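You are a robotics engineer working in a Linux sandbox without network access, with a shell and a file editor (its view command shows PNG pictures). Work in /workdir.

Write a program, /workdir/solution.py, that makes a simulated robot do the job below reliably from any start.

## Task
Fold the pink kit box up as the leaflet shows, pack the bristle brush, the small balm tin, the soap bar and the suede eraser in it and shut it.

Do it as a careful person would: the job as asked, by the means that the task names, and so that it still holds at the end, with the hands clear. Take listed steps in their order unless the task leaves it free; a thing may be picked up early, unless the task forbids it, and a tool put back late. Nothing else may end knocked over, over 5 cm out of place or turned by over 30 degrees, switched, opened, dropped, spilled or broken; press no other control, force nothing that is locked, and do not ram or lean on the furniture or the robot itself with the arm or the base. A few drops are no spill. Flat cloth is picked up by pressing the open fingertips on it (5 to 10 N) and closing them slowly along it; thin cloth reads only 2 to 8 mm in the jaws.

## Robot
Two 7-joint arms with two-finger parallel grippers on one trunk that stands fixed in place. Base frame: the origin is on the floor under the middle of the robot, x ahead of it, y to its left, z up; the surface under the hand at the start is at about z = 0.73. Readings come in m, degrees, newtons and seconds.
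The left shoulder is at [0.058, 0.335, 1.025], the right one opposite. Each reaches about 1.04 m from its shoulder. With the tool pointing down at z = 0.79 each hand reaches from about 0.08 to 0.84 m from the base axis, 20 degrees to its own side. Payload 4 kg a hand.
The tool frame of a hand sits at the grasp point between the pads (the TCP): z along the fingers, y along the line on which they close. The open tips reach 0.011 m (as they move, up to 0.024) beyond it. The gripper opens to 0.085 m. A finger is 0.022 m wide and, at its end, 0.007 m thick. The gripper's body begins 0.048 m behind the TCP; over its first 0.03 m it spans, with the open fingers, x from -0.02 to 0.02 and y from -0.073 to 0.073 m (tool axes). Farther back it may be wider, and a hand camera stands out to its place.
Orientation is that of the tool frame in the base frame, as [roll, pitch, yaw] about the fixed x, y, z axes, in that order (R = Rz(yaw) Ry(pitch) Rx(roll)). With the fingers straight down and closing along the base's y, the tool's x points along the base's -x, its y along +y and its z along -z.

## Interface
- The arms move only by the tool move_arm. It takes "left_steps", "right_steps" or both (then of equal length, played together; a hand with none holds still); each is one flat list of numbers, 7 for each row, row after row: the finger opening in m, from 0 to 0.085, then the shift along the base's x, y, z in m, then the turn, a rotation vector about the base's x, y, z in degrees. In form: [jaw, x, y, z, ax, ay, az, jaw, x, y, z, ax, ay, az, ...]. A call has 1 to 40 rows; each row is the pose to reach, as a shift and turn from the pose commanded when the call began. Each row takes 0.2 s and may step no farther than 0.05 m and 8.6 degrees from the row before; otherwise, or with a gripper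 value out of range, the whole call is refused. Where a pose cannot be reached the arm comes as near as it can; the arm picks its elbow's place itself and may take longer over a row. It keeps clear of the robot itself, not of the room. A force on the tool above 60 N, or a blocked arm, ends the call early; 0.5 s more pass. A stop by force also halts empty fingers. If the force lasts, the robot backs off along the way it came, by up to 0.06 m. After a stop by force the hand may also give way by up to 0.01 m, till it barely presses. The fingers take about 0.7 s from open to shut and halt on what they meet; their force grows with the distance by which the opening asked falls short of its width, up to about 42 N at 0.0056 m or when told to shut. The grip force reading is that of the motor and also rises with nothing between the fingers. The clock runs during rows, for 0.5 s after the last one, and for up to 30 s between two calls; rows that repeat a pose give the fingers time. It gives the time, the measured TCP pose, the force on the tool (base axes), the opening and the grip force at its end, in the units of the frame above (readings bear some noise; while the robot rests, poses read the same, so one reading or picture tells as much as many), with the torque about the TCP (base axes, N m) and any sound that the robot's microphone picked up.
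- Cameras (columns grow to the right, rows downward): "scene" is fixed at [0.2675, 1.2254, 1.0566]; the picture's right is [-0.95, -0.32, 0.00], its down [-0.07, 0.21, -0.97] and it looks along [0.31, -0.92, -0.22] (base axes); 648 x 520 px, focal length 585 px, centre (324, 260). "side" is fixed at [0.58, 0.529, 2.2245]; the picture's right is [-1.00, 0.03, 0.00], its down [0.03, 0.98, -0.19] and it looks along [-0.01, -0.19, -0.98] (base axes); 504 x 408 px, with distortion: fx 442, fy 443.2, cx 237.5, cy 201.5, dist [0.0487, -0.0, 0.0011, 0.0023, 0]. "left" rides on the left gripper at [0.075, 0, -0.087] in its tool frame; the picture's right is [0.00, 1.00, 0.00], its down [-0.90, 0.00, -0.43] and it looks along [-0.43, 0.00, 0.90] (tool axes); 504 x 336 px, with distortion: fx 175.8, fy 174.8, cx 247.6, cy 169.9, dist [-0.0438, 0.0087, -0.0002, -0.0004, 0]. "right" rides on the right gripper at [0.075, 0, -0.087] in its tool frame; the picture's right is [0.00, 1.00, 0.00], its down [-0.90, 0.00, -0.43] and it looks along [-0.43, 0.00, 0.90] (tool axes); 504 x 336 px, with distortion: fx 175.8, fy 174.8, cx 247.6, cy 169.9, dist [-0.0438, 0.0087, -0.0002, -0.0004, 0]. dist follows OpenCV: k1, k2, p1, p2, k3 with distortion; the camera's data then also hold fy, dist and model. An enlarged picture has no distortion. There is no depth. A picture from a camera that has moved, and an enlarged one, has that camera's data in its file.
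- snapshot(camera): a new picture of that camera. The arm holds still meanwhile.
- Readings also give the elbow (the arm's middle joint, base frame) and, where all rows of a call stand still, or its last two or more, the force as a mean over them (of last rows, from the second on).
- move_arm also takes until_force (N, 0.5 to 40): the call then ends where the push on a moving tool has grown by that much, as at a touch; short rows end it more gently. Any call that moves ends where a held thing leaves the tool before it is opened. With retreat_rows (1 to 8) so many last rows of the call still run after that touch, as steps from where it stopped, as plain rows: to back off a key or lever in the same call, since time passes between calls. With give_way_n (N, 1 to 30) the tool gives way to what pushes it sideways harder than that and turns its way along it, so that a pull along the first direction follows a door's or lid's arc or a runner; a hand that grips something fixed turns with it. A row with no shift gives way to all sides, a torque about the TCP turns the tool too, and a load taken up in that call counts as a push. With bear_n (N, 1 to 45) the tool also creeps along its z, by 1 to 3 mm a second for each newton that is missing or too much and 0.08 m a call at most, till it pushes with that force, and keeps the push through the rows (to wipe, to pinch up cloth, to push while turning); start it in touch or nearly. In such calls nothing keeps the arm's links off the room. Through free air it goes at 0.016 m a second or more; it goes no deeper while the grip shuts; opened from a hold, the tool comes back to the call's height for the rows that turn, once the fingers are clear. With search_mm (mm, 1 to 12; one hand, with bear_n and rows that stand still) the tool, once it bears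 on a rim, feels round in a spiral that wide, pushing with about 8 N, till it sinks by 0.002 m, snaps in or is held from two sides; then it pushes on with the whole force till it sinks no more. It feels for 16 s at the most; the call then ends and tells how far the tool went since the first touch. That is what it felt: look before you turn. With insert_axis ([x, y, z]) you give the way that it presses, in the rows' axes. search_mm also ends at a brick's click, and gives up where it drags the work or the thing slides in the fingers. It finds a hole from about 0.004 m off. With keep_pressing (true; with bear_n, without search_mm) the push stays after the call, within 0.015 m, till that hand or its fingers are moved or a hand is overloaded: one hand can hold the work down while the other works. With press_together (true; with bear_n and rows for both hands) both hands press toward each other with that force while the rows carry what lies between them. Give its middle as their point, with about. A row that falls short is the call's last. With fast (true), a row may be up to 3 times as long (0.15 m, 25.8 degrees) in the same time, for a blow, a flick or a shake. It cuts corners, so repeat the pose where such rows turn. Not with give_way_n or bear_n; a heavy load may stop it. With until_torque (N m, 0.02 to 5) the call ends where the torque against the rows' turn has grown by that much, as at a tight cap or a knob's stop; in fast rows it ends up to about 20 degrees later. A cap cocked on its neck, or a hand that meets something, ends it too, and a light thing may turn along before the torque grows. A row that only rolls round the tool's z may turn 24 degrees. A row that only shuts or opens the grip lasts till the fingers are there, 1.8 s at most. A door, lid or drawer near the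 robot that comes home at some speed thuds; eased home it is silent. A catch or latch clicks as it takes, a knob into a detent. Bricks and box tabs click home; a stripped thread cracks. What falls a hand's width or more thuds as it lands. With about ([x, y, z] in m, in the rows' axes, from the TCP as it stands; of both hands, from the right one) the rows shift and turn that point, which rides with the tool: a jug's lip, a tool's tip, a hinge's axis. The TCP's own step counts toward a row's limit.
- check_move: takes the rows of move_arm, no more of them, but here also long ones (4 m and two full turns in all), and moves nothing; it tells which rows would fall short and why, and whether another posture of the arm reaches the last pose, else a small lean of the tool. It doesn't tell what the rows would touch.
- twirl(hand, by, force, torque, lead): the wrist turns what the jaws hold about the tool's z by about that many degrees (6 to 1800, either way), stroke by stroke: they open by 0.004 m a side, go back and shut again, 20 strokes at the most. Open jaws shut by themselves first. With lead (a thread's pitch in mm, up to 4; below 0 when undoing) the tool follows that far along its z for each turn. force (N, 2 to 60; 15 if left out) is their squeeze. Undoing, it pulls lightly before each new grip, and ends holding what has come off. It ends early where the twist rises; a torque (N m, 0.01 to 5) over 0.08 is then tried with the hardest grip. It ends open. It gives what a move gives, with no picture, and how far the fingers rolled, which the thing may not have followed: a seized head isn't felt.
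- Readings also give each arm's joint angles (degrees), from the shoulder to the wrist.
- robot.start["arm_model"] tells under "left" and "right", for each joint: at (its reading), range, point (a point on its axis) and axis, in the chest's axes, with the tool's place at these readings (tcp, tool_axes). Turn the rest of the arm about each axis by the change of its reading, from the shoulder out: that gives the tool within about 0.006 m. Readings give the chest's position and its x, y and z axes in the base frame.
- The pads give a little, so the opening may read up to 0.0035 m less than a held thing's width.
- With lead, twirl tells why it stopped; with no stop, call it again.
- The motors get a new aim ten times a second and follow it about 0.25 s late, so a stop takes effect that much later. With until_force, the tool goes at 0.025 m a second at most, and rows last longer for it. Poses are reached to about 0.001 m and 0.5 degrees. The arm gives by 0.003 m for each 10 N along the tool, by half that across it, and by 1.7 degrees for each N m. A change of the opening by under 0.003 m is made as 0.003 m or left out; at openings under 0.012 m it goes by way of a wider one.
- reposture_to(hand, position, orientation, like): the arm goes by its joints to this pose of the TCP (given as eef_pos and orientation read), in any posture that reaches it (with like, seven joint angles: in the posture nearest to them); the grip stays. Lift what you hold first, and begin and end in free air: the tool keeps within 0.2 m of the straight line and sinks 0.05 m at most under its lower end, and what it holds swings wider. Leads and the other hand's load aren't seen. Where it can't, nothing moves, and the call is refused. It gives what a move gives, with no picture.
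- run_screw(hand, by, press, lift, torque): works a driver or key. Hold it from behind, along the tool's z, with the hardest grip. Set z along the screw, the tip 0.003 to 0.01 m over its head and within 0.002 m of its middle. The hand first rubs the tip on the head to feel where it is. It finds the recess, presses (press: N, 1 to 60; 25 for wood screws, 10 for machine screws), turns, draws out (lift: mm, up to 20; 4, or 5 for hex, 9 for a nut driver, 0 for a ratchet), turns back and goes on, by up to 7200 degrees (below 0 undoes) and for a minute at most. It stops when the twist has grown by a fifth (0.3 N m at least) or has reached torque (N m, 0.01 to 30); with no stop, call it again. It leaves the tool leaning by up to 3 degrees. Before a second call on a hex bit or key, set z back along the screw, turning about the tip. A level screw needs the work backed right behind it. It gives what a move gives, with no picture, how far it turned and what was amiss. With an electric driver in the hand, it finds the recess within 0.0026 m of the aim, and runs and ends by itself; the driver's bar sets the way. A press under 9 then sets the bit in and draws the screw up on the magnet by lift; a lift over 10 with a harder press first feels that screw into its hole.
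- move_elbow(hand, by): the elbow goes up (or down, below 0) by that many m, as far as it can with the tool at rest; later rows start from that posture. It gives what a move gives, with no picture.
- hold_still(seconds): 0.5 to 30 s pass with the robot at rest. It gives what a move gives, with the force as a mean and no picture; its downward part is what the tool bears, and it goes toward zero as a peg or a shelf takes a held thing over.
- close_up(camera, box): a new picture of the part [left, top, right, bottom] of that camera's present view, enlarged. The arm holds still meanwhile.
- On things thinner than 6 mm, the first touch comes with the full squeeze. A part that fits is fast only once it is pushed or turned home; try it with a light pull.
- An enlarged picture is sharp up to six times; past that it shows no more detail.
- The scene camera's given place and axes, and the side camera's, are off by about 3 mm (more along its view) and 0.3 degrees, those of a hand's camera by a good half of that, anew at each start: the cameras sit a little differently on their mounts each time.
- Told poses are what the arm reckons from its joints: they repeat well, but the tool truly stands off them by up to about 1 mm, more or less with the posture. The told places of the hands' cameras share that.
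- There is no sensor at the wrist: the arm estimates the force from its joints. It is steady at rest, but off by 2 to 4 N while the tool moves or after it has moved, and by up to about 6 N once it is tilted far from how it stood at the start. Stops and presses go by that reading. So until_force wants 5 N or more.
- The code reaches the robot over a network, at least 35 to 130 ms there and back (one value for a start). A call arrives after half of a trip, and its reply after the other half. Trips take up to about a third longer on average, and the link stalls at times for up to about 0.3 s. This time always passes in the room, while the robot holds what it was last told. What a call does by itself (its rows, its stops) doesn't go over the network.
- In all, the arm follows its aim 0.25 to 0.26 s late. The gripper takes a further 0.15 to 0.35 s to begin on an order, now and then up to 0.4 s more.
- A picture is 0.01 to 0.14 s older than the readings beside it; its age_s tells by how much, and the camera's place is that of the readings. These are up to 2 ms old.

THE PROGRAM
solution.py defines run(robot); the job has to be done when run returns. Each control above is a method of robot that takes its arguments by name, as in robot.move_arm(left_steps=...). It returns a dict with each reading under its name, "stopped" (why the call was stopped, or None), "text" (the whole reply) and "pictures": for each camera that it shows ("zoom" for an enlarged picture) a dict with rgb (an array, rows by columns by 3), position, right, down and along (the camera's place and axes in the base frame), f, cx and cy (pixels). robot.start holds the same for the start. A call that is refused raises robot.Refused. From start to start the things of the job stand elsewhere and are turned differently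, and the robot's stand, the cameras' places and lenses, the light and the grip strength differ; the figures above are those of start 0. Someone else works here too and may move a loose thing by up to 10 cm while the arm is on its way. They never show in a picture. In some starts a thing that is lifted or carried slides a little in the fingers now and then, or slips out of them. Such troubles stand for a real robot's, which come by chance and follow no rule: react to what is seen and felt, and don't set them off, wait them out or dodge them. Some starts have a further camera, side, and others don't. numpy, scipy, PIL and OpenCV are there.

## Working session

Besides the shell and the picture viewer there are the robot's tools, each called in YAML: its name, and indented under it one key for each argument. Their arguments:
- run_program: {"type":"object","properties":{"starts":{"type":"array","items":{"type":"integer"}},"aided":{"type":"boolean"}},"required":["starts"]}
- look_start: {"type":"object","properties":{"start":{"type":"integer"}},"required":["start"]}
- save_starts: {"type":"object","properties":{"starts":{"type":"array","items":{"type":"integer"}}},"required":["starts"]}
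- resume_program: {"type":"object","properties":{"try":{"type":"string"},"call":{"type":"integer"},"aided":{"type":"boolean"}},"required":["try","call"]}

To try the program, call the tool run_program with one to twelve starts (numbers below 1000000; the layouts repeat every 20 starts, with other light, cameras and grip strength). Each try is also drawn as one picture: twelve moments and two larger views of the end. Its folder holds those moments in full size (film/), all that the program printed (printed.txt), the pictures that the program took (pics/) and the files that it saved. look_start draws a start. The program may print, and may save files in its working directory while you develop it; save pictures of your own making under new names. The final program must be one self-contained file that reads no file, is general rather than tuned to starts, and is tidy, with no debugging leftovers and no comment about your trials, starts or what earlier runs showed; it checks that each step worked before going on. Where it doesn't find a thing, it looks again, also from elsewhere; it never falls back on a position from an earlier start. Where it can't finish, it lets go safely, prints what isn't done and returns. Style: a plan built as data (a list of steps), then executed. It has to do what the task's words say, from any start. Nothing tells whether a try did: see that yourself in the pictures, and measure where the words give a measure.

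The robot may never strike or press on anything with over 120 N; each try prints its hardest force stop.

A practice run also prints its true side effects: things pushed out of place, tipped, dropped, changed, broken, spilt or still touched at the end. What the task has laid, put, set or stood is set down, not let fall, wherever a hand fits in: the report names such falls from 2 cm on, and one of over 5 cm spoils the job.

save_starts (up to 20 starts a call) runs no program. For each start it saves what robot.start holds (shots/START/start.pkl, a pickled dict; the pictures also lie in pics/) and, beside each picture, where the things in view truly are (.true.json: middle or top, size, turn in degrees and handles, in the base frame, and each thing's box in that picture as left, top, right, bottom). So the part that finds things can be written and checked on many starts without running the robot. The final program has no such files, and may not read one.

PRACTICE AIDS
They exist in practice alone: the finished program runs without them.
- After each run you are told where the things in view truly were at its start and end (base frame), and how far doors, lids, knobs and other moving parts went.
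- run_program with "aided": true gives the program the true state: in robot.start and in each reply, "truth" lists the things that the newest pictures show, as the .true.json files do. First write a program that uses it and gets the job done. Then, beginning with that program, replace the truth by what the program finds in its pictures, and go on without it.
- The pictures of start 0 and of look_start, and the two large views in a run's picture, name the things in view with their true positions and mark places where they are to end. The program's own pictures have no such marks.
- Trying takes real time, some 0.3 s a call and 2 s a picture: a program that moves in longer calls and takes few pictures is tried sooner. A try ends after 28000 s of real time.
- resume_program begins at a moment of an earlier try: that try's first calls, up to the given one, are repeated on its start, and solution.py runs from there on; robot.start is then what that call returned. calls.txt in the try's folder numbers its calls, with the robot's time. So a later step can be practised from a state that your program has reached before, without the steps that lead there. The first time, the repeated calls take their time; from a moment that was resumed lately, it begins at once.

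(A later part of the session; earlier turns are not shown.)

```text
truly, at the start (base frame, m): pink kit box middle [0.504, 0.113, 0.731], turned -87.0 degrees; bristle brush middle [0.555, -0.21, 0.749], turned -90.0 degrees; pink kit box inside top [0.505, 0.113, 0.733], turned -87.0 degrees; small balm tin middle [0.48, -0.145, 0.748], turned -90.0 degrees; soap bar middle [0.475, -0.238, 0.748], turned -86.0 degrees; suede eraser middle [0.402, -0.18, 0.747], turned -95.0 degrees; pink kit box front wall middle [0.402, 0.108, 0.731], turned to -0.0 degrees (shut 90.0, open 0.0); pink kit box wall top middle [0.375, 0.107, 0.731], turned to -0.0 degrees (shut 90.0, open 0.0); goods board middle [0.48, -0.19, 0.734], turned -90.0 degrees; pink kit box left front ear middle [0.396, 0.224, 0.731], turned to -0.0 degrees (shut 90.0, open 0.0); pink kit box inner wall middle [0.347, 0.105, 0.731], turned to 0.0 degrees (shut 90.0, open 0.0); pink kit box left side middle [0.498, 0.229, 0.731], turned to 0.0 degrees (shut 90.0, open 0.0); pink kit box right front ear middle [0.407, -0.008, 0.731], turned to -0.0 degrees (shut 90.0, open 0.0); pink kit box right side middle [0.509, -0.003, 0.731], turned to 0.0 degrees (shut 90.0, open 0.0); pink kit box back wall middle [0.605, 0.117, 0.731], turned to -0.0 degrees (shut 90.0, open 0.0); pink kit box left back ear middle [0.599, 0.233, 0.731], turned to 0.0 degrees (shut 90.0, open 0.0)
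truly, at the end (base frame, m): pink kit box middle [0.424, 0.105, 0.731], turned -86.0 degrees; bristle brush middle [0.452, 0.139, 0.743], turned -86.0 degrees; pink kit box inside top [0.425, 0.105, 0.733], turned -86.0 degrees; small balm tin middle [0.396, 0.14, 0.742], turned -90.0 degrees; soap bar middle [0.404, 0.063, 0.742], turned -85.0 degrees; suede eraser middle [0.458, 0.058, 0.741], turned -86.0 degrees; pink kit box right lid wing middle [0.432, 0.017, 0.758], turned to 87.8 degrees (shut 90.0, open 0.0); pink kit box right side middle [0.43, 0.013, 0.756], turned to 89.5 degrees (shut 90.0, open 0.0); pink kit box lid middle [0.429, 0.105, 0.777], turned to 92.3 degrees (shut 90.0, open 0.0); pink kit box left lid wing middle [0.421, 0.193, 0.758], turned to 87.8 degrees (shut 90.0, open 0.0); pink kit box left back ear middle [0.493, 0.174, 0.756], turned to 89.8 degrees (shut 90.0, open 0.0); pink kit box left side middle [0.418, 0.196, 0.756], turned to 89.5 degrees (shut 90.0, open 0.0); pink kit box right back ear middle [0.501, 0.045, 0.756], turned to 89.8 degrees (shut 90.0, open 0.0); pink kit box wall top middle [0.35, 0.1, 0.781], turned to 86.3 degrees (shut 90.0, open 0.0); pink kit box right front ear middle [0.354, 0.038, 0.756], turned to 89.6 degrees (shut 90.0, open 0.0); pink kit box back wall middle [0.5, 0.11, 0.756], turned to 90.3 degrees (shut 90.0, open 0.0)
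truly, parts that move: pink kit box front wall turns from 90 (shut) to 0 (open) degrees: -0 at the start, -0.1 to 90.7 on the way, 89.4 at the end; pink kit box wall top turns from 90 (shut) to 0 (open) degrees: -0 at the start, -0 to 87.6 on the way, 86.3 at the end; pink kit box left front ear turns from 90 (shut) to 0 (open) degrees: -0 at the start, -4.4 to 171.4 on the way, 89.6 at the end; pink kit box inner wall turns from 90 (shut) to 0 (open) degrees: 0 at the start, 0 to 134.5 on the way, 92.9 at the end; pink kit box left side turns from 90 (shut) to 0 (open) degrees: 0 at the start, 0 to 137 on the way, 89.5 at the end; pink kit box right front ear turns from 90 (shut) to 0 (open) degrees: -0 at the start, -4 to 172 on the way, 89.6 at the end; pink kit box right side turns from 90 (shut) to 0 (open) degrees: 0 at the start, 0 to 136.9 on the way, 89.5 at the end; pink kit box back wall turns from 90 (shut) to 0 (open) degrees: -0 at the start, -2 to 90.6 on the way, 90.3 at the end
pack the bristle brush: injected drop
pack the soap bar: injected drop
The box is folded, packed and shut.

start 369: the program ran to its end; ended at 477 s after 260 calls; force stops 0; side effects: none; picture: runs/130_start369/film.png
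truly, at the start (base frame, m): pink kit box middle [0.561, 0.262, 0.731], turned -92.0 degrees; bristle brush middle [0.605, -0.06, 0.749], turned -90.0 degrees; pink kit box inside top [0.563, 0.262, 0.733], turned -92.0 degrees; small balm tin middle [0.53, 0.005, 0.748], turned -90.0 degrees; soap bar middle [0.525, -0.088, 0.748], turned -86.0 degrees; suede eraser middle [0.452, -0.03, 0.747], turned -95.0 degrees; pink kit box front wall middle [0.46, 0.266, 0.731], turned to -0.0 degrees (shut 90.0, open 0.0); pink kit box wall top middle [0.432, 0.267, 0.731], turned to -0.0 degrees (shut 90.0, open 0.0); pink kit box right front ear middle [0.455, 0.15, 0.731], turned to -0.0 degrees (shut 90.0, open 0.0); pink kit box inner wall middle [0.405, 0.268, 0.731], turned to 0.0 degrees (shut 90.0, open 0.0); pink kit box right side middle [0.557, 0.146, 0.731], turned to 0.0 degrees (shut 90.0, open 0.0); pink kit box left front ear middle [0.463, 0.382, 0.731], turned to -0.0 degrees (shut 90.0, open 0.0); pink kit box left side middle [0.565, 0.378, 0.731], turned to 0.0 degrees (shut 90.0, open 0.0); pink kit box back wall middle [0.663, 0.259, 0.731], turned to -0.0 degrees (shut 90.0, open 0.0); pink kit box right back ear middle [0.658, 0.143, 0.731], turned to 0.0 degrees (shut 90.0, open 0.0); pink kit box left back ear middle [0.666, 0.375, 0.731], turned to 0.0 degrees (shut 90.0, open 0.0)
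truly, at the end (base frame, m): pink kit box middle [0.323, 0.494, 0.731], turned -120.0 degrees; bristle brush middle [0.436, 0.112, 0.74], turned 0.0 degrees; pink kit box inside top [0.325, 0.493, 0.733], turned -120.0 degrees; small balm tin middle [0.53, 0.005, 0.748], turned -90.0 degrees; soap bar middle [0.525, -0.088, 0.748], turned -86.0 degrees; suede eraser middle [0.452, -0.03, 0.747], turned -95.0 degrees; pink kit box right lid wing middle [0.405, 0.33, 0.828], turned to 44.7 degrees (shut 90.0, open 0.0); pink kit box left lid wing middle [0.505, 0.503, 0.828], turned to 47.0 degrees (shut 90.0, open 0.0); pink kit box lid flap middle [0.487, 0.398, 0.885], turned to 91.0 degrees (shut 90.0, open 0.0); pink kit box left side middle [0.37, 0.573, 0.756], turned to 88.5 degrees (shut 90.0, open 0.0); pink kit box right side middle [0.277, 0.414, 0.756], turned to 88.5 degrees (shut 90.0, open 0.0); pink kit box left back ear middle [0.418, 0.513, 0.757], turned to 92.4 degrees (shut 90.0, open 0.0); pink kit box right back ear middle [0.353, 0.401, 0.757], turned to 92.6 degrees (shut 90.0, open 0.0); pink kit box lid middle [0.462, 0.413, 0.817], turned to 13.7 degrees (shut 90.0, open 0.0); pink kit box wall top middle [0.26, 0.531, 0.781], turned to 77.7 degrees (shut 90.0, open 0.0); pink kit box left front ear middle [0.292, 0.585, 0.757], turned to 89.9 degrees (shut 90.0, open 0.0)
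truly, parts that move: pink kit box front wall turns from 90 (shut) to 0 (open) degrees: -0 at the start, -0.1 to 90.7 on the way, 89.6 at the end; pink kit box wall top turns from 90 (shut) to 0 (open) degrees: -0 at the start, -0 to 85.9 on the way, 77.7 at the end; pink kit box right front ear turns from 90 (shut) to 0 (open) degrees: -0 at the start, -5.1 to 172 on the way, 89.9 at the end; pink kit box inner wall turns from 90 (shut) to 0 (open) degrees: 0 at the start, 0 to 137.3 on the way, 101.2 at the end; pink kit box right side turns from 90 (shut) to 0 (open) degrees: 0 at the start, 0 to 137.4 on the way, 88.5 at the end; pink kit box left front ear turns from 90 (shut) to 0 (open) degrees: -0 at the start, -2.6 to 172 on the way, 89.9 at the end; pink kit box left side turns from 90 (shut) to 0 (open) degrees: 0 at the start, 0 to 135.9 on the way, 88.5 at the end; pink kit box back wall turns from 90 (shut) to 0 (open) degrees: -0 at the start, -3.7 to 90.6 on the way, 37.3 at the end
pack the bristle brush: it did not lie well in the fingers and has been laid down beside the box
pack the bristle brush: out of reach
Stopped: out of reach. Not done: pack the bristle brush; pack the small balm tin; pack the soap bar; pack the suede eraser; lower the lid with its wings inside; shut the lid with its flap tucked in; press the front wall home.
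```

```bash
cd /workdir && ls runs | tail -15 && wc -l src/*.py && cat pl.sh plog.sh mk.py
```

```text
125_start325
126_start325
127_start325
128_start325
129_start331
130_start360
130_start361
130_start362
130_start363
130_start364
130_start365
130_start366
130_start367
130_start368
130_start369
   178 src/a_rig.py
   319 src/ab_sight.py
   784 src/b_job.py
   280 src/b_job_045.py
   267 src/b_job_old.py
    87 src/dev.py
  1915 total
#!/bin/bash
./plog.sh $1 | grep -v -E "PRINT|seek|\] down $" | sed -E 's/ box [0-9,-]+//; s/suede eraser/er/; s/soap bar/soap/; s/small balm //; s/bristle //' | grep -v "\] down" | head -${2:-80}
#!/bin/bash
grep -E "TRUTH|SETUP|DROP|OFFSET|held|down:|touch|grip|hover|seek|drag |^(bristle|small|soap|suede)|STOP|PRINT" $1/log.txt | sed -e 's/array//g' -e "s/[()']//g" -e 's/  */ /g' | awk '/^(bristle|small|soap|suede)/{last=$0; next} {if(last) print last; last=""; print} END{print last}' | sed -e 's/: .* box / box /' -e 's/|r.*//' | awk '/seek.* none/{n++; next} {if(n) print "  seek none x" n; n=0; print}' | cut -c1-130
#!/usr/bin/env python3
"""mk.py final | mk.py LAST [run dirs with kept.pkl] [extra.py]"""
import sys,re,pickle,base64,py_compile
src=''.join(open('src/'+f).read() for f in ('a_rig.py','ab_sight.py','b_job.py'))
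if sys.argv[1]=='final':
    src=''.join(l for l in src.splitlines(True) if not l.rstrip().endswith('#dev'))
    src=src.replace('          job.find_blank()','        job.find_blank()')
else:
    K={}
    for d in sys.argv[2:]:
        if not d.endswith('.py'): K.update(pickle.load(open(d+'/kept.pkl','rb')))
    src+=open('src/dev.py').read()+f"LAST={sys.argv[1]}\nSTATES={base64.b64encode(pickle.dumps(K))!r}\n"
    for d in sys.argv[2:]:
        if d.endswith('.py'): src+=open(d).read()
open('solution.py','w').write(src); py_compile.compile('solution.py',doraise=True)
```

```bash
cd /workdir && cat src/b_job.py | sed -n 1,420p
```

```text
# ---------------------------------------------------------------- the work

SQUEEZE = 0.005
# Where the goods are looked for: the hand's x, y and heading, and the middle and half size of the area, by the box
LOOKOUTS = ((0.06, -0.25, -90), (-0.02, -0.04, -90), (0.06, -0.35, -90), (0.05, -0.29, -30), (-0.03, -0.2, -105),
            (0, -0.1, -20), (0, 0.12, -90), (0, 0.28, -90))
NEARBY = (0.05, -0.1), (0.22, 0.42)
ASIDE = (0.03, -0.155)


def raised(q, by):
    return q + vec(0, 0, by, 0, 0, 0, 0)


def at_height(q, z):
    return np.r_[q[:2], TABLE + z, q[3:]]


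def opened(q, jaw):
    return np.r_[q[:6], jaw]


def toward(degrees):
    return vec(cos(degrees), sin(degrees))


def metres(*points):
    return np.array(points) / 1000


def along(yaw):
    """The heading along a line that suits the wrists."""
    return (yaw + 120) % 180 - 120


def lies(name, seen):
    """Whether a good is seen flat or on its side, not on end."""
    return seen.length > 0.88 * GOODS[name].patch[0] and not (is_round(name) and seen.fault > 0.5)


class Job:
    """The robot at the box. Points are in the box's axes: x toward the lid, y to the left, z up from the table."""

    def __init__(self, robot):
        self.arms, self.sight = Arms(robot), Sight()
        self.box, self.berth, self.table, self.views = None, None, {}, []
        self.attempt, self.load, self.packed = 0, None, []

    # ---- moving

    def move(self, paths, **options):
        """Run {hand: [pose, ...]}. Tells whether a touch that was asked for ended it."""
        stopped = self.arms.move(paths, carrying=bool(self.load), **options)
        if stopped and ("until_force" not in options or "left the tool" in stopped):
            raise Failed(stopped)
        return bool(stopped)

    def go(self, hand, path, **options):
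        return self.move({hand: path}, **options)

    def travel(self, goals, height=0.12):
        """Up, across and down to {hand: pose}."""
        over = lambda q: at_height(q, max(height, q[2] - TABLE))
        self.move({hand: [over(self.arms.aim[hand]), over(goal), goal] for hand, goal in goals.items()
                   if not np.allclose(self.arms.aim[hand], goal, atol=1e-4)})

    def press(self, hand, q, force, sideways=(0, 0), done=lambda: False):
        """Press down at q till the hand bears with about that force and pushes sideways as asked, or till done()."""
        free, goal = self.arms.force(hand), raised(q, -force / 3000)
        for _ in range(4):
            self.go(hand, [goal], step=0.008)
            miss = -vec(*sideways, -force) - (self.arms.force(hand) - free)
            if force == 47: show(self, 'pressing', hand)  #dev
            if done() or abs(miss[2]) < min(0.12 * force, 4) and np.linalg.norm(miss[:2]) < 4:
                break
            goal = goal - np.r_[np.clip(miss / (1600, 1600, 2300), -0.009, 0.009), 0, 0, 0, 0]
            goal[2] = max(goal[2], q[2] - 0.033)

    def holder(self, x, y, heading, lean):
        """The pose of shut fingers that hold the flat card down."""
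        return self.box.pose((x, y, CARD + 0.011 * sin(np.hypot(*lean))), heading, lean)

    def side_holder(self, hand, x, y):
        """The pose in which the other hand holds the card, leaning away from this hand's side."""
        s = SIGN[hand]
        return self.holder(x, -y * s, -90 * s, (0, -25 * s))

    def lid_holder(self, x):
        """The pose in which the right hand holds the card while the left one works at the lid's far edge."""
        return self.holder(x, -0.01, -90, (-10, -25))

    def parked(self, hand):
        """A travel goal that keeps this hand out of the other one's way."""
        return {hand: self.box.pose((0.05, 0.25 if hand == "left" else -0.6, 0.25), 90 * SIGN[hand])}

    def let_go(self, hand, by=0.01):
        q = np.r_[self.arms.measured(hand)[:3], self.arms.aim[hand][3:]]
        self.go(hand, [q, raised(q, by)], step=0.015)

    def back_off(self):
        """Set down what is carried, let go of the card and lift both hands."""
        arms, load, self.load = self.arms, self.load, None
        for hand in HANDS:
            q = opened(arms.measured(hand), arms.aim[hand][6])
            if arms.holds(hand):
                if hand == load:
                    arms.move({hand: [at_height(q, 0.02)]}, step=0.005, until_force=6)
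                    q = arms.aim[hand]
                q = opened(q, min(0.085, arms.width(hand) + (0.012 if hand == load else 0.05)))
            arms.move({hand: [q, q, q, at_height(q, max(0.2, q[2] - TABLE))]}, step=0.02)

    # ---- looking

    def view(self, hand, table=None):
        fingers = OPEN_FINGERS if self.arms.aim[hand][6] > 0.01 else SHUT_FINGERS
        return View(hand, self.arms.call("snapshot", camera=hand)["pictures"][hand], table, fingers)

    def view_from_sides(self, box):
        """Pictures of both hands. Once the lid is up they stand apart: fingers can't then hide it in both."""
        x = {"left": 0.05, "right": 0.05 if box.angle["back wall"] < 70 else 0.015}
        goals = {hand: box.pose((x[hand], 0.09 * s, 0.212), 90 * s, (0, 15 * s)) for hand, s in SIGN.items()}
        flipped = {hand: at_height(self.arms.aim[hand], 0.28) for hand in HANDS if self.arms.flipped(hand)}
        if flipped:
            self.travel({hand: raised(goal + vec(0, 0.12 * SIGN[hand], 0, 0, 0, 0, 0), 0.05)
                         for hand, goal in goals.items()} | flipped)
            for hand in flipped:
                self.arms.reposture(hand, raised(goals[hand], 0.05))
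        self.travel(goals, 0.235)
        self.arms.take_bearings()
        self.views = [self.view(hand) for hand in HANDS]
        self.table = {view.hand: view.table for view in self.views}
        return self.views

    def find_blank(self):
        """Find the flat blank, then calibrate both cameras on it, with each hand turned two ways."""
        for place in ((0.48, 0.15, 0), (0.48, -0.12, 0), (0.38, 0.25, 0), (0.58, 0, 0)):
            box = self.sight.search(self.view_from_sides(Box(place)), Box(place))
            if self.sight.matches(self.views, box):
                break
        else:
            raise Failed("the flat box is nowhere to be seen")
        if abs(box.place[2]) > 25:
            raise Failed("the box lies turned too far for the arms to fold it")
        self.travel({hand: box.pose((0.03, 0.085 * s, 0.2), 0) for hand, s in SIGN.items()})
        views = [self.view(hand) for hand in HANDS]
        self.box = self.sight.calibrate(views + self.view_from_sides(box), box)
        self.berth = min(0.44, self.box.place[0] - 0.078)

    def look(self, expected):
        """Bring the box's place and the folds that were worked on up to date, from elsewhere if need be."""
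        for aside in ((0, 0, 0), (0, 0, 0), (0, -0.08, 0), (-0.06, 0.06, 0)):
            views = self.view_from_sides(Box(self.box.place + aside, self.box.angle))
            box = self.sight.track(views, self.box, expected)
            if not self.sight.matches(views, box):
                box = self.sight.track(views, self.sight.search(views, self.box), expected)
            if self.sight.matches(views, box):
                shift, self.box = np.linalg.norm(box.place[:2] - self.box.place[:2]), box
                if shift < 0.03:
                    return
        raise Failed("the box can't be made out")

    # ---- folding

    def lift_edge(self, hand, rest, hinge, out, length, heading, hold, angle, lean=(0, 0)):
        """Prise a flat panel off the table: push its edge toward the crease and drag it up by friction.

        The panel reaches `length` from `hinge` in the direction `out`, and the other hand holds the card at `hold`.
        One that rests at an angle already is left as it is.
        Returns the fingertip's pose by distance from the crease and height, and how far the arm gave.
        """
        box, arms, force = self.box, self.arms, 28
        ahead, shift = box.axes[:2, :2] @ toward(out), vec(0, 0)

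        def tip(r, z):
            return box.pose((*(hinge + (r + shift[0]) * toward(out)), z + shift[1]), heading,
                            1.5 * toward(out) + lean, spot=(-0.011 * cos(heading - out), 0, 0))

        outside = length + 0.008
        self.travel({hand: tip(outside, 0.02), OTHER[hand]: raised(hold, 0.008)})
        self.press(OTHER[hand], hold, 42, 9 * ahead)
        self.go(hand, [tip(outside, 0.005), tip(outside, -0.002), tip(outside, -0.002)])
        shift[1] = arms.measured(hand)[2] - within_reach(hand, tip(outside, 0))[2]
        if shift[1] > 0.005:
            raise Failed("the finger did not get down to the table")
        if rest > 6:
            return tip, 0.016
        r = length - force / 2100
        self.go(hand, [tip(outside, -0.001), tip(r, -0.001)], step=0.005)
        for _ in range(3):
            push = arms.force(hand)[:2] @ ahead
            if push > force - 2:
                break
            r -= min(0.009, (force - push) / 1400)
            self.go(hand, [tip(r, -0.001)], step=0.005)
        lag = (arms.measured(hand) - arms.aim[hand])[:2] @ ahead
        show(self, f'edge lag={lag*1000:.1f} shift={(r + lag - length)*1000:.1f},{shift[1]*1000:.1f}', 'both')  #dev
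        if abs(r + lag - length) < 0.008:
            shift[0] = r + lag - length
        self.go(hand, [tip((length - lag) * cos(a), (length - 0.008) * sin(a)) for a in np.linspace(0, angle, 7)[1:]])
        self.go(hand, [tip(outside, (length - 0.012) * sin(angle))], step=0.012)
        show(self, 'flip', hand)  #dev
        return tip, lag

    def flip(self, hand, name, hinge, out, length, hold, depth):
        """Raise a flat panel and crease it to `depth` degrees, since card springs back by almost half."""
        tip, lag = self.lift_edge(hand, self.box.angle[name], hinge, out, length, out, hold, 38)
        outside, r = length + 0.008, length - 0.0085
        self.go(hand, [tip(outside, 0.005), tip(outside, 0), tip(outside, 0), tip(length, 0), tip(length - lag / 2, 0)])
        up = [tip((length - lag * share) * cos(a), r * sin(a))
              for a, share in ((12, 0.5), (24, 0.4), (36, 0.25), (50, 0.1), (65, 0))]
        over = [tip(r * cos(a) + CARD / 2 * sin(a), r * sin(a) + CARD / 2 * (1 - cos(a)))
                for a in [*np.arange(80, depth - 4, 14), depth, depth]]
        self.go(hand, up + over)
        show(self, 'over', hand)  #dev
        self.go(hand, over[-3::-1] + [tip(0.035, 0.04)])

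    def raise_side(self, hand):
        s = SIGN[hand]
        self.flip(hand, hand + " side", vec(0, s * HALF_Y), 90 * s, WALL, self.side_holder(hand, 0, 0.03), 141)
        self.let_go(OTHER[hand])

    def fold_ears(self, hand):
        """Sweep each ear round its crease on the leaning side wall, then nudge that wall up again."""
        s, box, hold = SIGN[hand], self.box, self.side_holder(hand, 0, 0.03)

        def tip(end, a, r=0.045):
            wall = HALF_Y + np.interp(a, (0, 60, 120), (0.0073, 0.0052, 0.0073))
            return box.pose((end * (0.0735 + r * cos(a) + 0.011 * sin(a)), s * (wall - r * sin(a) + 0.014 * cos(a)),
                             0.027 + 0.012 * max(0, sin(a))), 90 * s)

        self.travel({OTHER[hand]: raised(hold, 0.008), hand: box.pose((-0.115, s * 0.14, 0.08), 90 * s)})
        self.press(OTHER[hand], hold, 18)
        for end, ear in ((-1, "front ear"), (1, "back ear")):
            if box.angle[f"{hand} {ear}"] > 82:
                continue
            self.travel({hand: tip(end, -35)}, 0.09)
            sweep = [tip(end, a) for a in np.linspace(-15, 183, 12)]
            self.go(hand, sweep + sweep[-1:])
            show(self, 'ear', hand)  #dev
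            self.go(hand, sweep[-2:3:-1] + [tip(end, 45)])
            show(self, 'back', hand)  #dev
            self.go(hand, [tip(end, a) for a in (60, 80, 100, 110, 100, 90, 80, 70, 55)] + [raised(tip(end, 55), 0.05)])
            show(self, 'rest')  #dev
        beside = lambda y: box.pose((0, s * y, 0.028), 90 * s, spot=(-0.011, 0, 0))
        self.travel({hand: beside(0.14)}, 0.09)
        self.go(hand, [beside(0.0935), beside(0.0935), beside(0.125)], step=0.015)
        self.let_go(OTHER[hand])

    def lift_front(self):
        """Prise up the front's far edge and push the whole front up against the ears once, to crease it."""
        hold, rest = self.holder(0.015, -0.01, 0, (12, 18)), self.box.angle["front wall"] + self.box.angle["inner wall"]
        tip, _ = self.lift_edge("right", rest, vec(-0.1285, -0.01), 180, 0.051, 0, hold, 48, (0, -12))
        for points, step in (([(-190, 5), (-190, 0), (-190, 0), (-176, 0), (-172, 10), (-162, 28), (-145, 48)], 0.015),
                             ([(-122, 65), (-101, 76), (-84, 80), (-67, 80)], 0.015),
                             ([(-100, 84), (-160, 100)], 0.025)):
            self.go("right", [tip(-0.1285 - x, z) for x, z in metres(*points)], step=step)
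            show(self, 'front', 'right')  #dev
        self.let_go("left")

    def stand_sides(self):
        """Set the right side upright; the open left hand then keeps both up by pressing on the back ears."""
        box = self.box
        around = lambda y, z, jaw: box.pose((-0.035, y, z), 180, (0, -10 if z > WALL else 0), jaw)
        on_ears = lambda y, z: box.pose((0.075, y, z), 0, jaw=0.085)
        self.travel({"right": around(-0.104, 0.07, 0.05), "left": on_ears(0.014, 0.075)}, 0.13)
        self.go("right", [around(*q) for q in metres((-104, 8, 50), (-98, 7, 28), (-93.5, 6, 14), (-91.5, 5, 6))],
                step=0.02)
        self.go("left", [on_ears(*q) for q in metres((14, 58), (7, 50), (0, 44), (0, 28))], step=0.008)
        show(self, 'ears', 'left')  #dev
        self.go("right", [around(-HALF_Y, 0.006, 0.025), around(-HALF_Y, 0.07, 0.025),
                          box.pose((-0.08, -0.13, 0.13), 180, (0, -10))])
        show(self, 'off', 'left')  #dev
        if self.arms.measured("left")[2] < on_ears(0, 0.03)[2]:
            raise Failed("the left fingers slipped off the back ears")

    def astride(self, *spans, times=1, tilt=0):
        """The right hand's poses at the front wall, each given by its near and far fingertip's x and height in mm."""
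        lean = (-tilt, tilt / 2 - 18)
        return [self.box.pose((near, -0.035, z - 0.011 * sin(lean[1])), 90, lean, far - near, (0, (near - far) / 2, 0))
                for near, far, z in metres(*spans) for _ in range(times)]

    def bend_front(self):
        """Get the right fingers astride the upright front wall, with the inner wall bent down under the far one.

        A fingertip that is pushed from behind curls in, so the hand tilts till the load straightens it.
        """
        def pushing(angles, shift=(0, 0)):
            tilt = np.interp(sum(angles), (80, 140), (0, 22))
            x, z = (48.5, 7, 36) @ toward(180 - np.cumsum(angles)).T + (-79.5, 1.5) + shift - 48 * toward(tilt)
            return self.astride((x, x + 48, z), tilt=tilt)[0]

        rest = vec(*[self.box.angle[name] for name in ("front wall", "wall top", "inner wall")])
        if rest[1] + rest[2] < 72:
            upright = vec(90, rest[1] + 7, rest[2] + 8)
            bends = [*np.linspace(rest, upright, 5), *np.linspace(upright, (90, 15, 96), 6)[1:]]
            path = [pushing(rest, (-28, -10)), *map(pushing, bends)]
        else:  # the inner wall is creased already and would land on the ears: the near finger goes first
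            path = (self.astride((-122, -37, 26), (-100, -15, 33), (-77, 8, 40), tilt=25)
                    + self.astride((-77, -35, 44), times=4, tilt=25))
        self.travel({"right": path[0]}, 0.13)
        self.go("right", path[1:], step=0.012)
        show(self, 'below', 'both')  #dev
        self.go("right", self.astride((-76, -41, 42), times=3), step=0.012)
        show(self, 'upright', 'both')  #dev

    def work_front(self, *spans, times):
        self.go("right", self.astride(*spans, times=times), step=0.012)

    def seat_tabs(self):
        """Press on the rolled front wall and squeeze it by turns. Tells whether both tabs were heard to click."""
        on_top = lambda z: self.box.pose((-0.076, 0.052, z), 0, (0, 18))
        self.go("left", [self.box.pose((0.03, 0.07, 0.1), 0, (0, 15)), on_top(0.084), on_top(0.064)])
        self.arms.clicks = 0
        locked = lambda: self.arms.clicks >= 2
        for _ in range(6):
            self.work_front((-78, -69, 20), times=3)
            self.press("left", on_top(0.056), 47, done=locked)
            for span in ((-78, -69, 13), (-81, -63, 13)):
                if not locked():
                    self.go("right", self.astride(span, times=3), step=0.004)
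                    show(self, 'drag', 'both')  #dev
            if locked():
                break
            self.let_go("left", 0.008)
            self.work_front((-75, -72, 20), (-83, -60, 20), (-75, -72, 20), times=4)
            show(self, f'squeeze w={self.arms.width("right")*1000:.1f}', 'right')  #dev
        return locked()

    def pull_front(self):
        """Try the front wall with a light pull: if it only sticks, it comes open."""
        hold = self.holder(0.025, 0.01, 0, (12, 18))
        self.let_go("left", 0.02)
        self.travel({"left": raised(hold, 0.008)}, 0.08)
        self.press("left", hold, 15)
        self.work_front((-90, -60, 25), (-125, -88, 35), times=3)
        show(self, 'pulled', 'both')  #dev

    def lock_front(self):
        """Roll the front wall over the ears, squeeze it flat and press its tabs into their slots."""
        self.stand_sides()
        self.bend_front()
        self.work_front((-76, -41, 36), (-77, -47, 29), (-77, -55, 23), (-78, -62, 20), *[(-78, -65, 19)] * 2, times=2)
        show(self, f'roll w={self.arms.width("right")*1000:.1f}', 'both')  #dev
        self.let_go("left", 0.04)
        self.work_front((-75, -72, 20), times=4)
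        show(self, f'squeeze w={self.arms.width("right")*1000:.1f}', 'right')  #dev
        if not 0.0085 < self.arms.width("right") < 0.022:
            raise Failed("the front wall did not fold flat round the ears")
        if not self.seat_tabs():
            self.pull_front()
            raise Failed("its tabs did not click home")
        self.go("right", self.astride((-86, -61, 22), (-105, -30, 30), times=3) + self.astride((-105, -30, 90))
                + [self.box.pose((-0.075, -0.16, 0.12), 90, (0, -18))])
        self.let_go("left")
        self.press_home()

    def press_home(self):
        """Press straight down on the rolled front wall, to seat its tabs."""
        home = self.box.pose((-0.075, 0, 0.053), 0)
        self.travel({"left": raised(home, 0.012), "right": self.box.pose((0, -0.2, 0.2), -90)}, 0.065)
        show(self, 'before home', 'left')  #dev
        self.press("left", home, 36)
        show(self, 'home', 'left')  #dev
        self.let_go("left")

    def draw_near(self):
        """Slide the tray toward the robot, so that both hands reach the lid and keep clear of the leaflet beside it."""
        box, way = self.box, max(0, self.box.place[0] - self.berth)
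        hook = lambda x, z: box.pose((x, 0, z), 0, jaw=0.085, spot=(-0.011, 0, 0))
        self.travel({"left": hook(-0.05, 0.022), "right": box.pose((-0.07, -0.22, 0.2), -90)})
        self.go("left", [hook(-0.068 - way, 0.022)], step=0.012)
        self.go("left", [hook(-0.055 - way, 0.022), hook(-0.055 - way, 0.08)])
        self.box = Box((*box.point(-way, 0, 0)[:2], box.place[2]), box.angle)

    def check_near(self):
        return ["the tray is still too far off"] if self.box.place[0] > self.berth + 0.012 else []

    def tuck_back_ears(self):
        """Push both back ears well in, so that the lid's wings will pass them."""
        for hand, s in SIGN.items():
            hold = self.side_holder(hand, 0.2, 0.035)
            sweep = [self.box.pose((0.0735 + 0.044 * cos(a) + 0.011 * sin(a),
                                    s * (HALF_Y - 0.044 * sin(a) + 0.0125 * cos(a)), 0.028), 90 * s)
                     for a in np.linspace(50, 178, 9)]
            self.travel({hand: sweep[0], OTHER[hand]: raised(hold, 0.008)}, 0.1)
            self.press(OTHER[hand], hold, 30)
            self.go(hand, sweep + sweep[-1:])
            self.go(hand, sweep[-2:1:-1] + [raised(sweep[1], 0.05)])
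            self.let_go(OTHER[hand])

    def behind_lid(self, wall, lid=0, reach=0.124):
        """The pose of the shut left hand that holds the back wall and the lid at these angles."""
        if lid == 0:
            x = HALF_X + np.interp(wall, (20, 50), (0.191, 0.194)) * cos(wall) + CARD / 2 * sin(wall)
            z = 0.194 * sin(wall) - 0.02
        else:
            x, z = HALF_X - reach * sin(lid) + CARD / 2 * cos(lid), 0.05 + reach * cos(lid) + CARD / 2 * sin(lid)
        return self.box.pose((x, 0, z), 0, spot=(-0.011, 0, 0))

    def lift_lid_edge(self):
        """Prise the lid's far edge off the table, so that a finger gets behind it."""
        self.lift_edge("left", 0, vec(0.27, 0), 0, FLAP, 0, self.lid_holder(0.16), 52)
        self.let_go("right")

    def raise_back(self):
        """Lift the lid by its far edge, pinch that edge and swing the taut card up, to crease the back wall."""
        box, hold = self.box, self.lid_holder(-0.01)
        far = lambda x, z, jaw: box.pose((x, 0, z), 90, jaw=jaw, spot=(0, jaw / 2, 0))
        edge = lambda angles: (WALL, LID, FLAP) @ toward(np.cumsum(angles)).T + (HALF_X, CARD / 2)
        rest = [box.angle[name] for name in ("back wall", "lid", "flap")]
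        x, z = edge(rest)
        bite = min(z - 0.004, 0.018)
        held = lambda angles, jaw: far(*(edge(angles) - (CARD / 2, bite)), jaw)
        self.travel({"right": raised(hold, 0.008), "left": far(x + 0.011, z + 0.01, 0.05)}, z + 0.06)
        show(self, 'astride', 'left')  #dev
        self.press("right", hold, 30)
        bends = np.linspace(rest, (10, 30, 50), 7)
        self.go("left", [far(x + 0.011, z - bite, 0.05)] + [held(angles, 0.05) for angles in bends], step=0.015)
```

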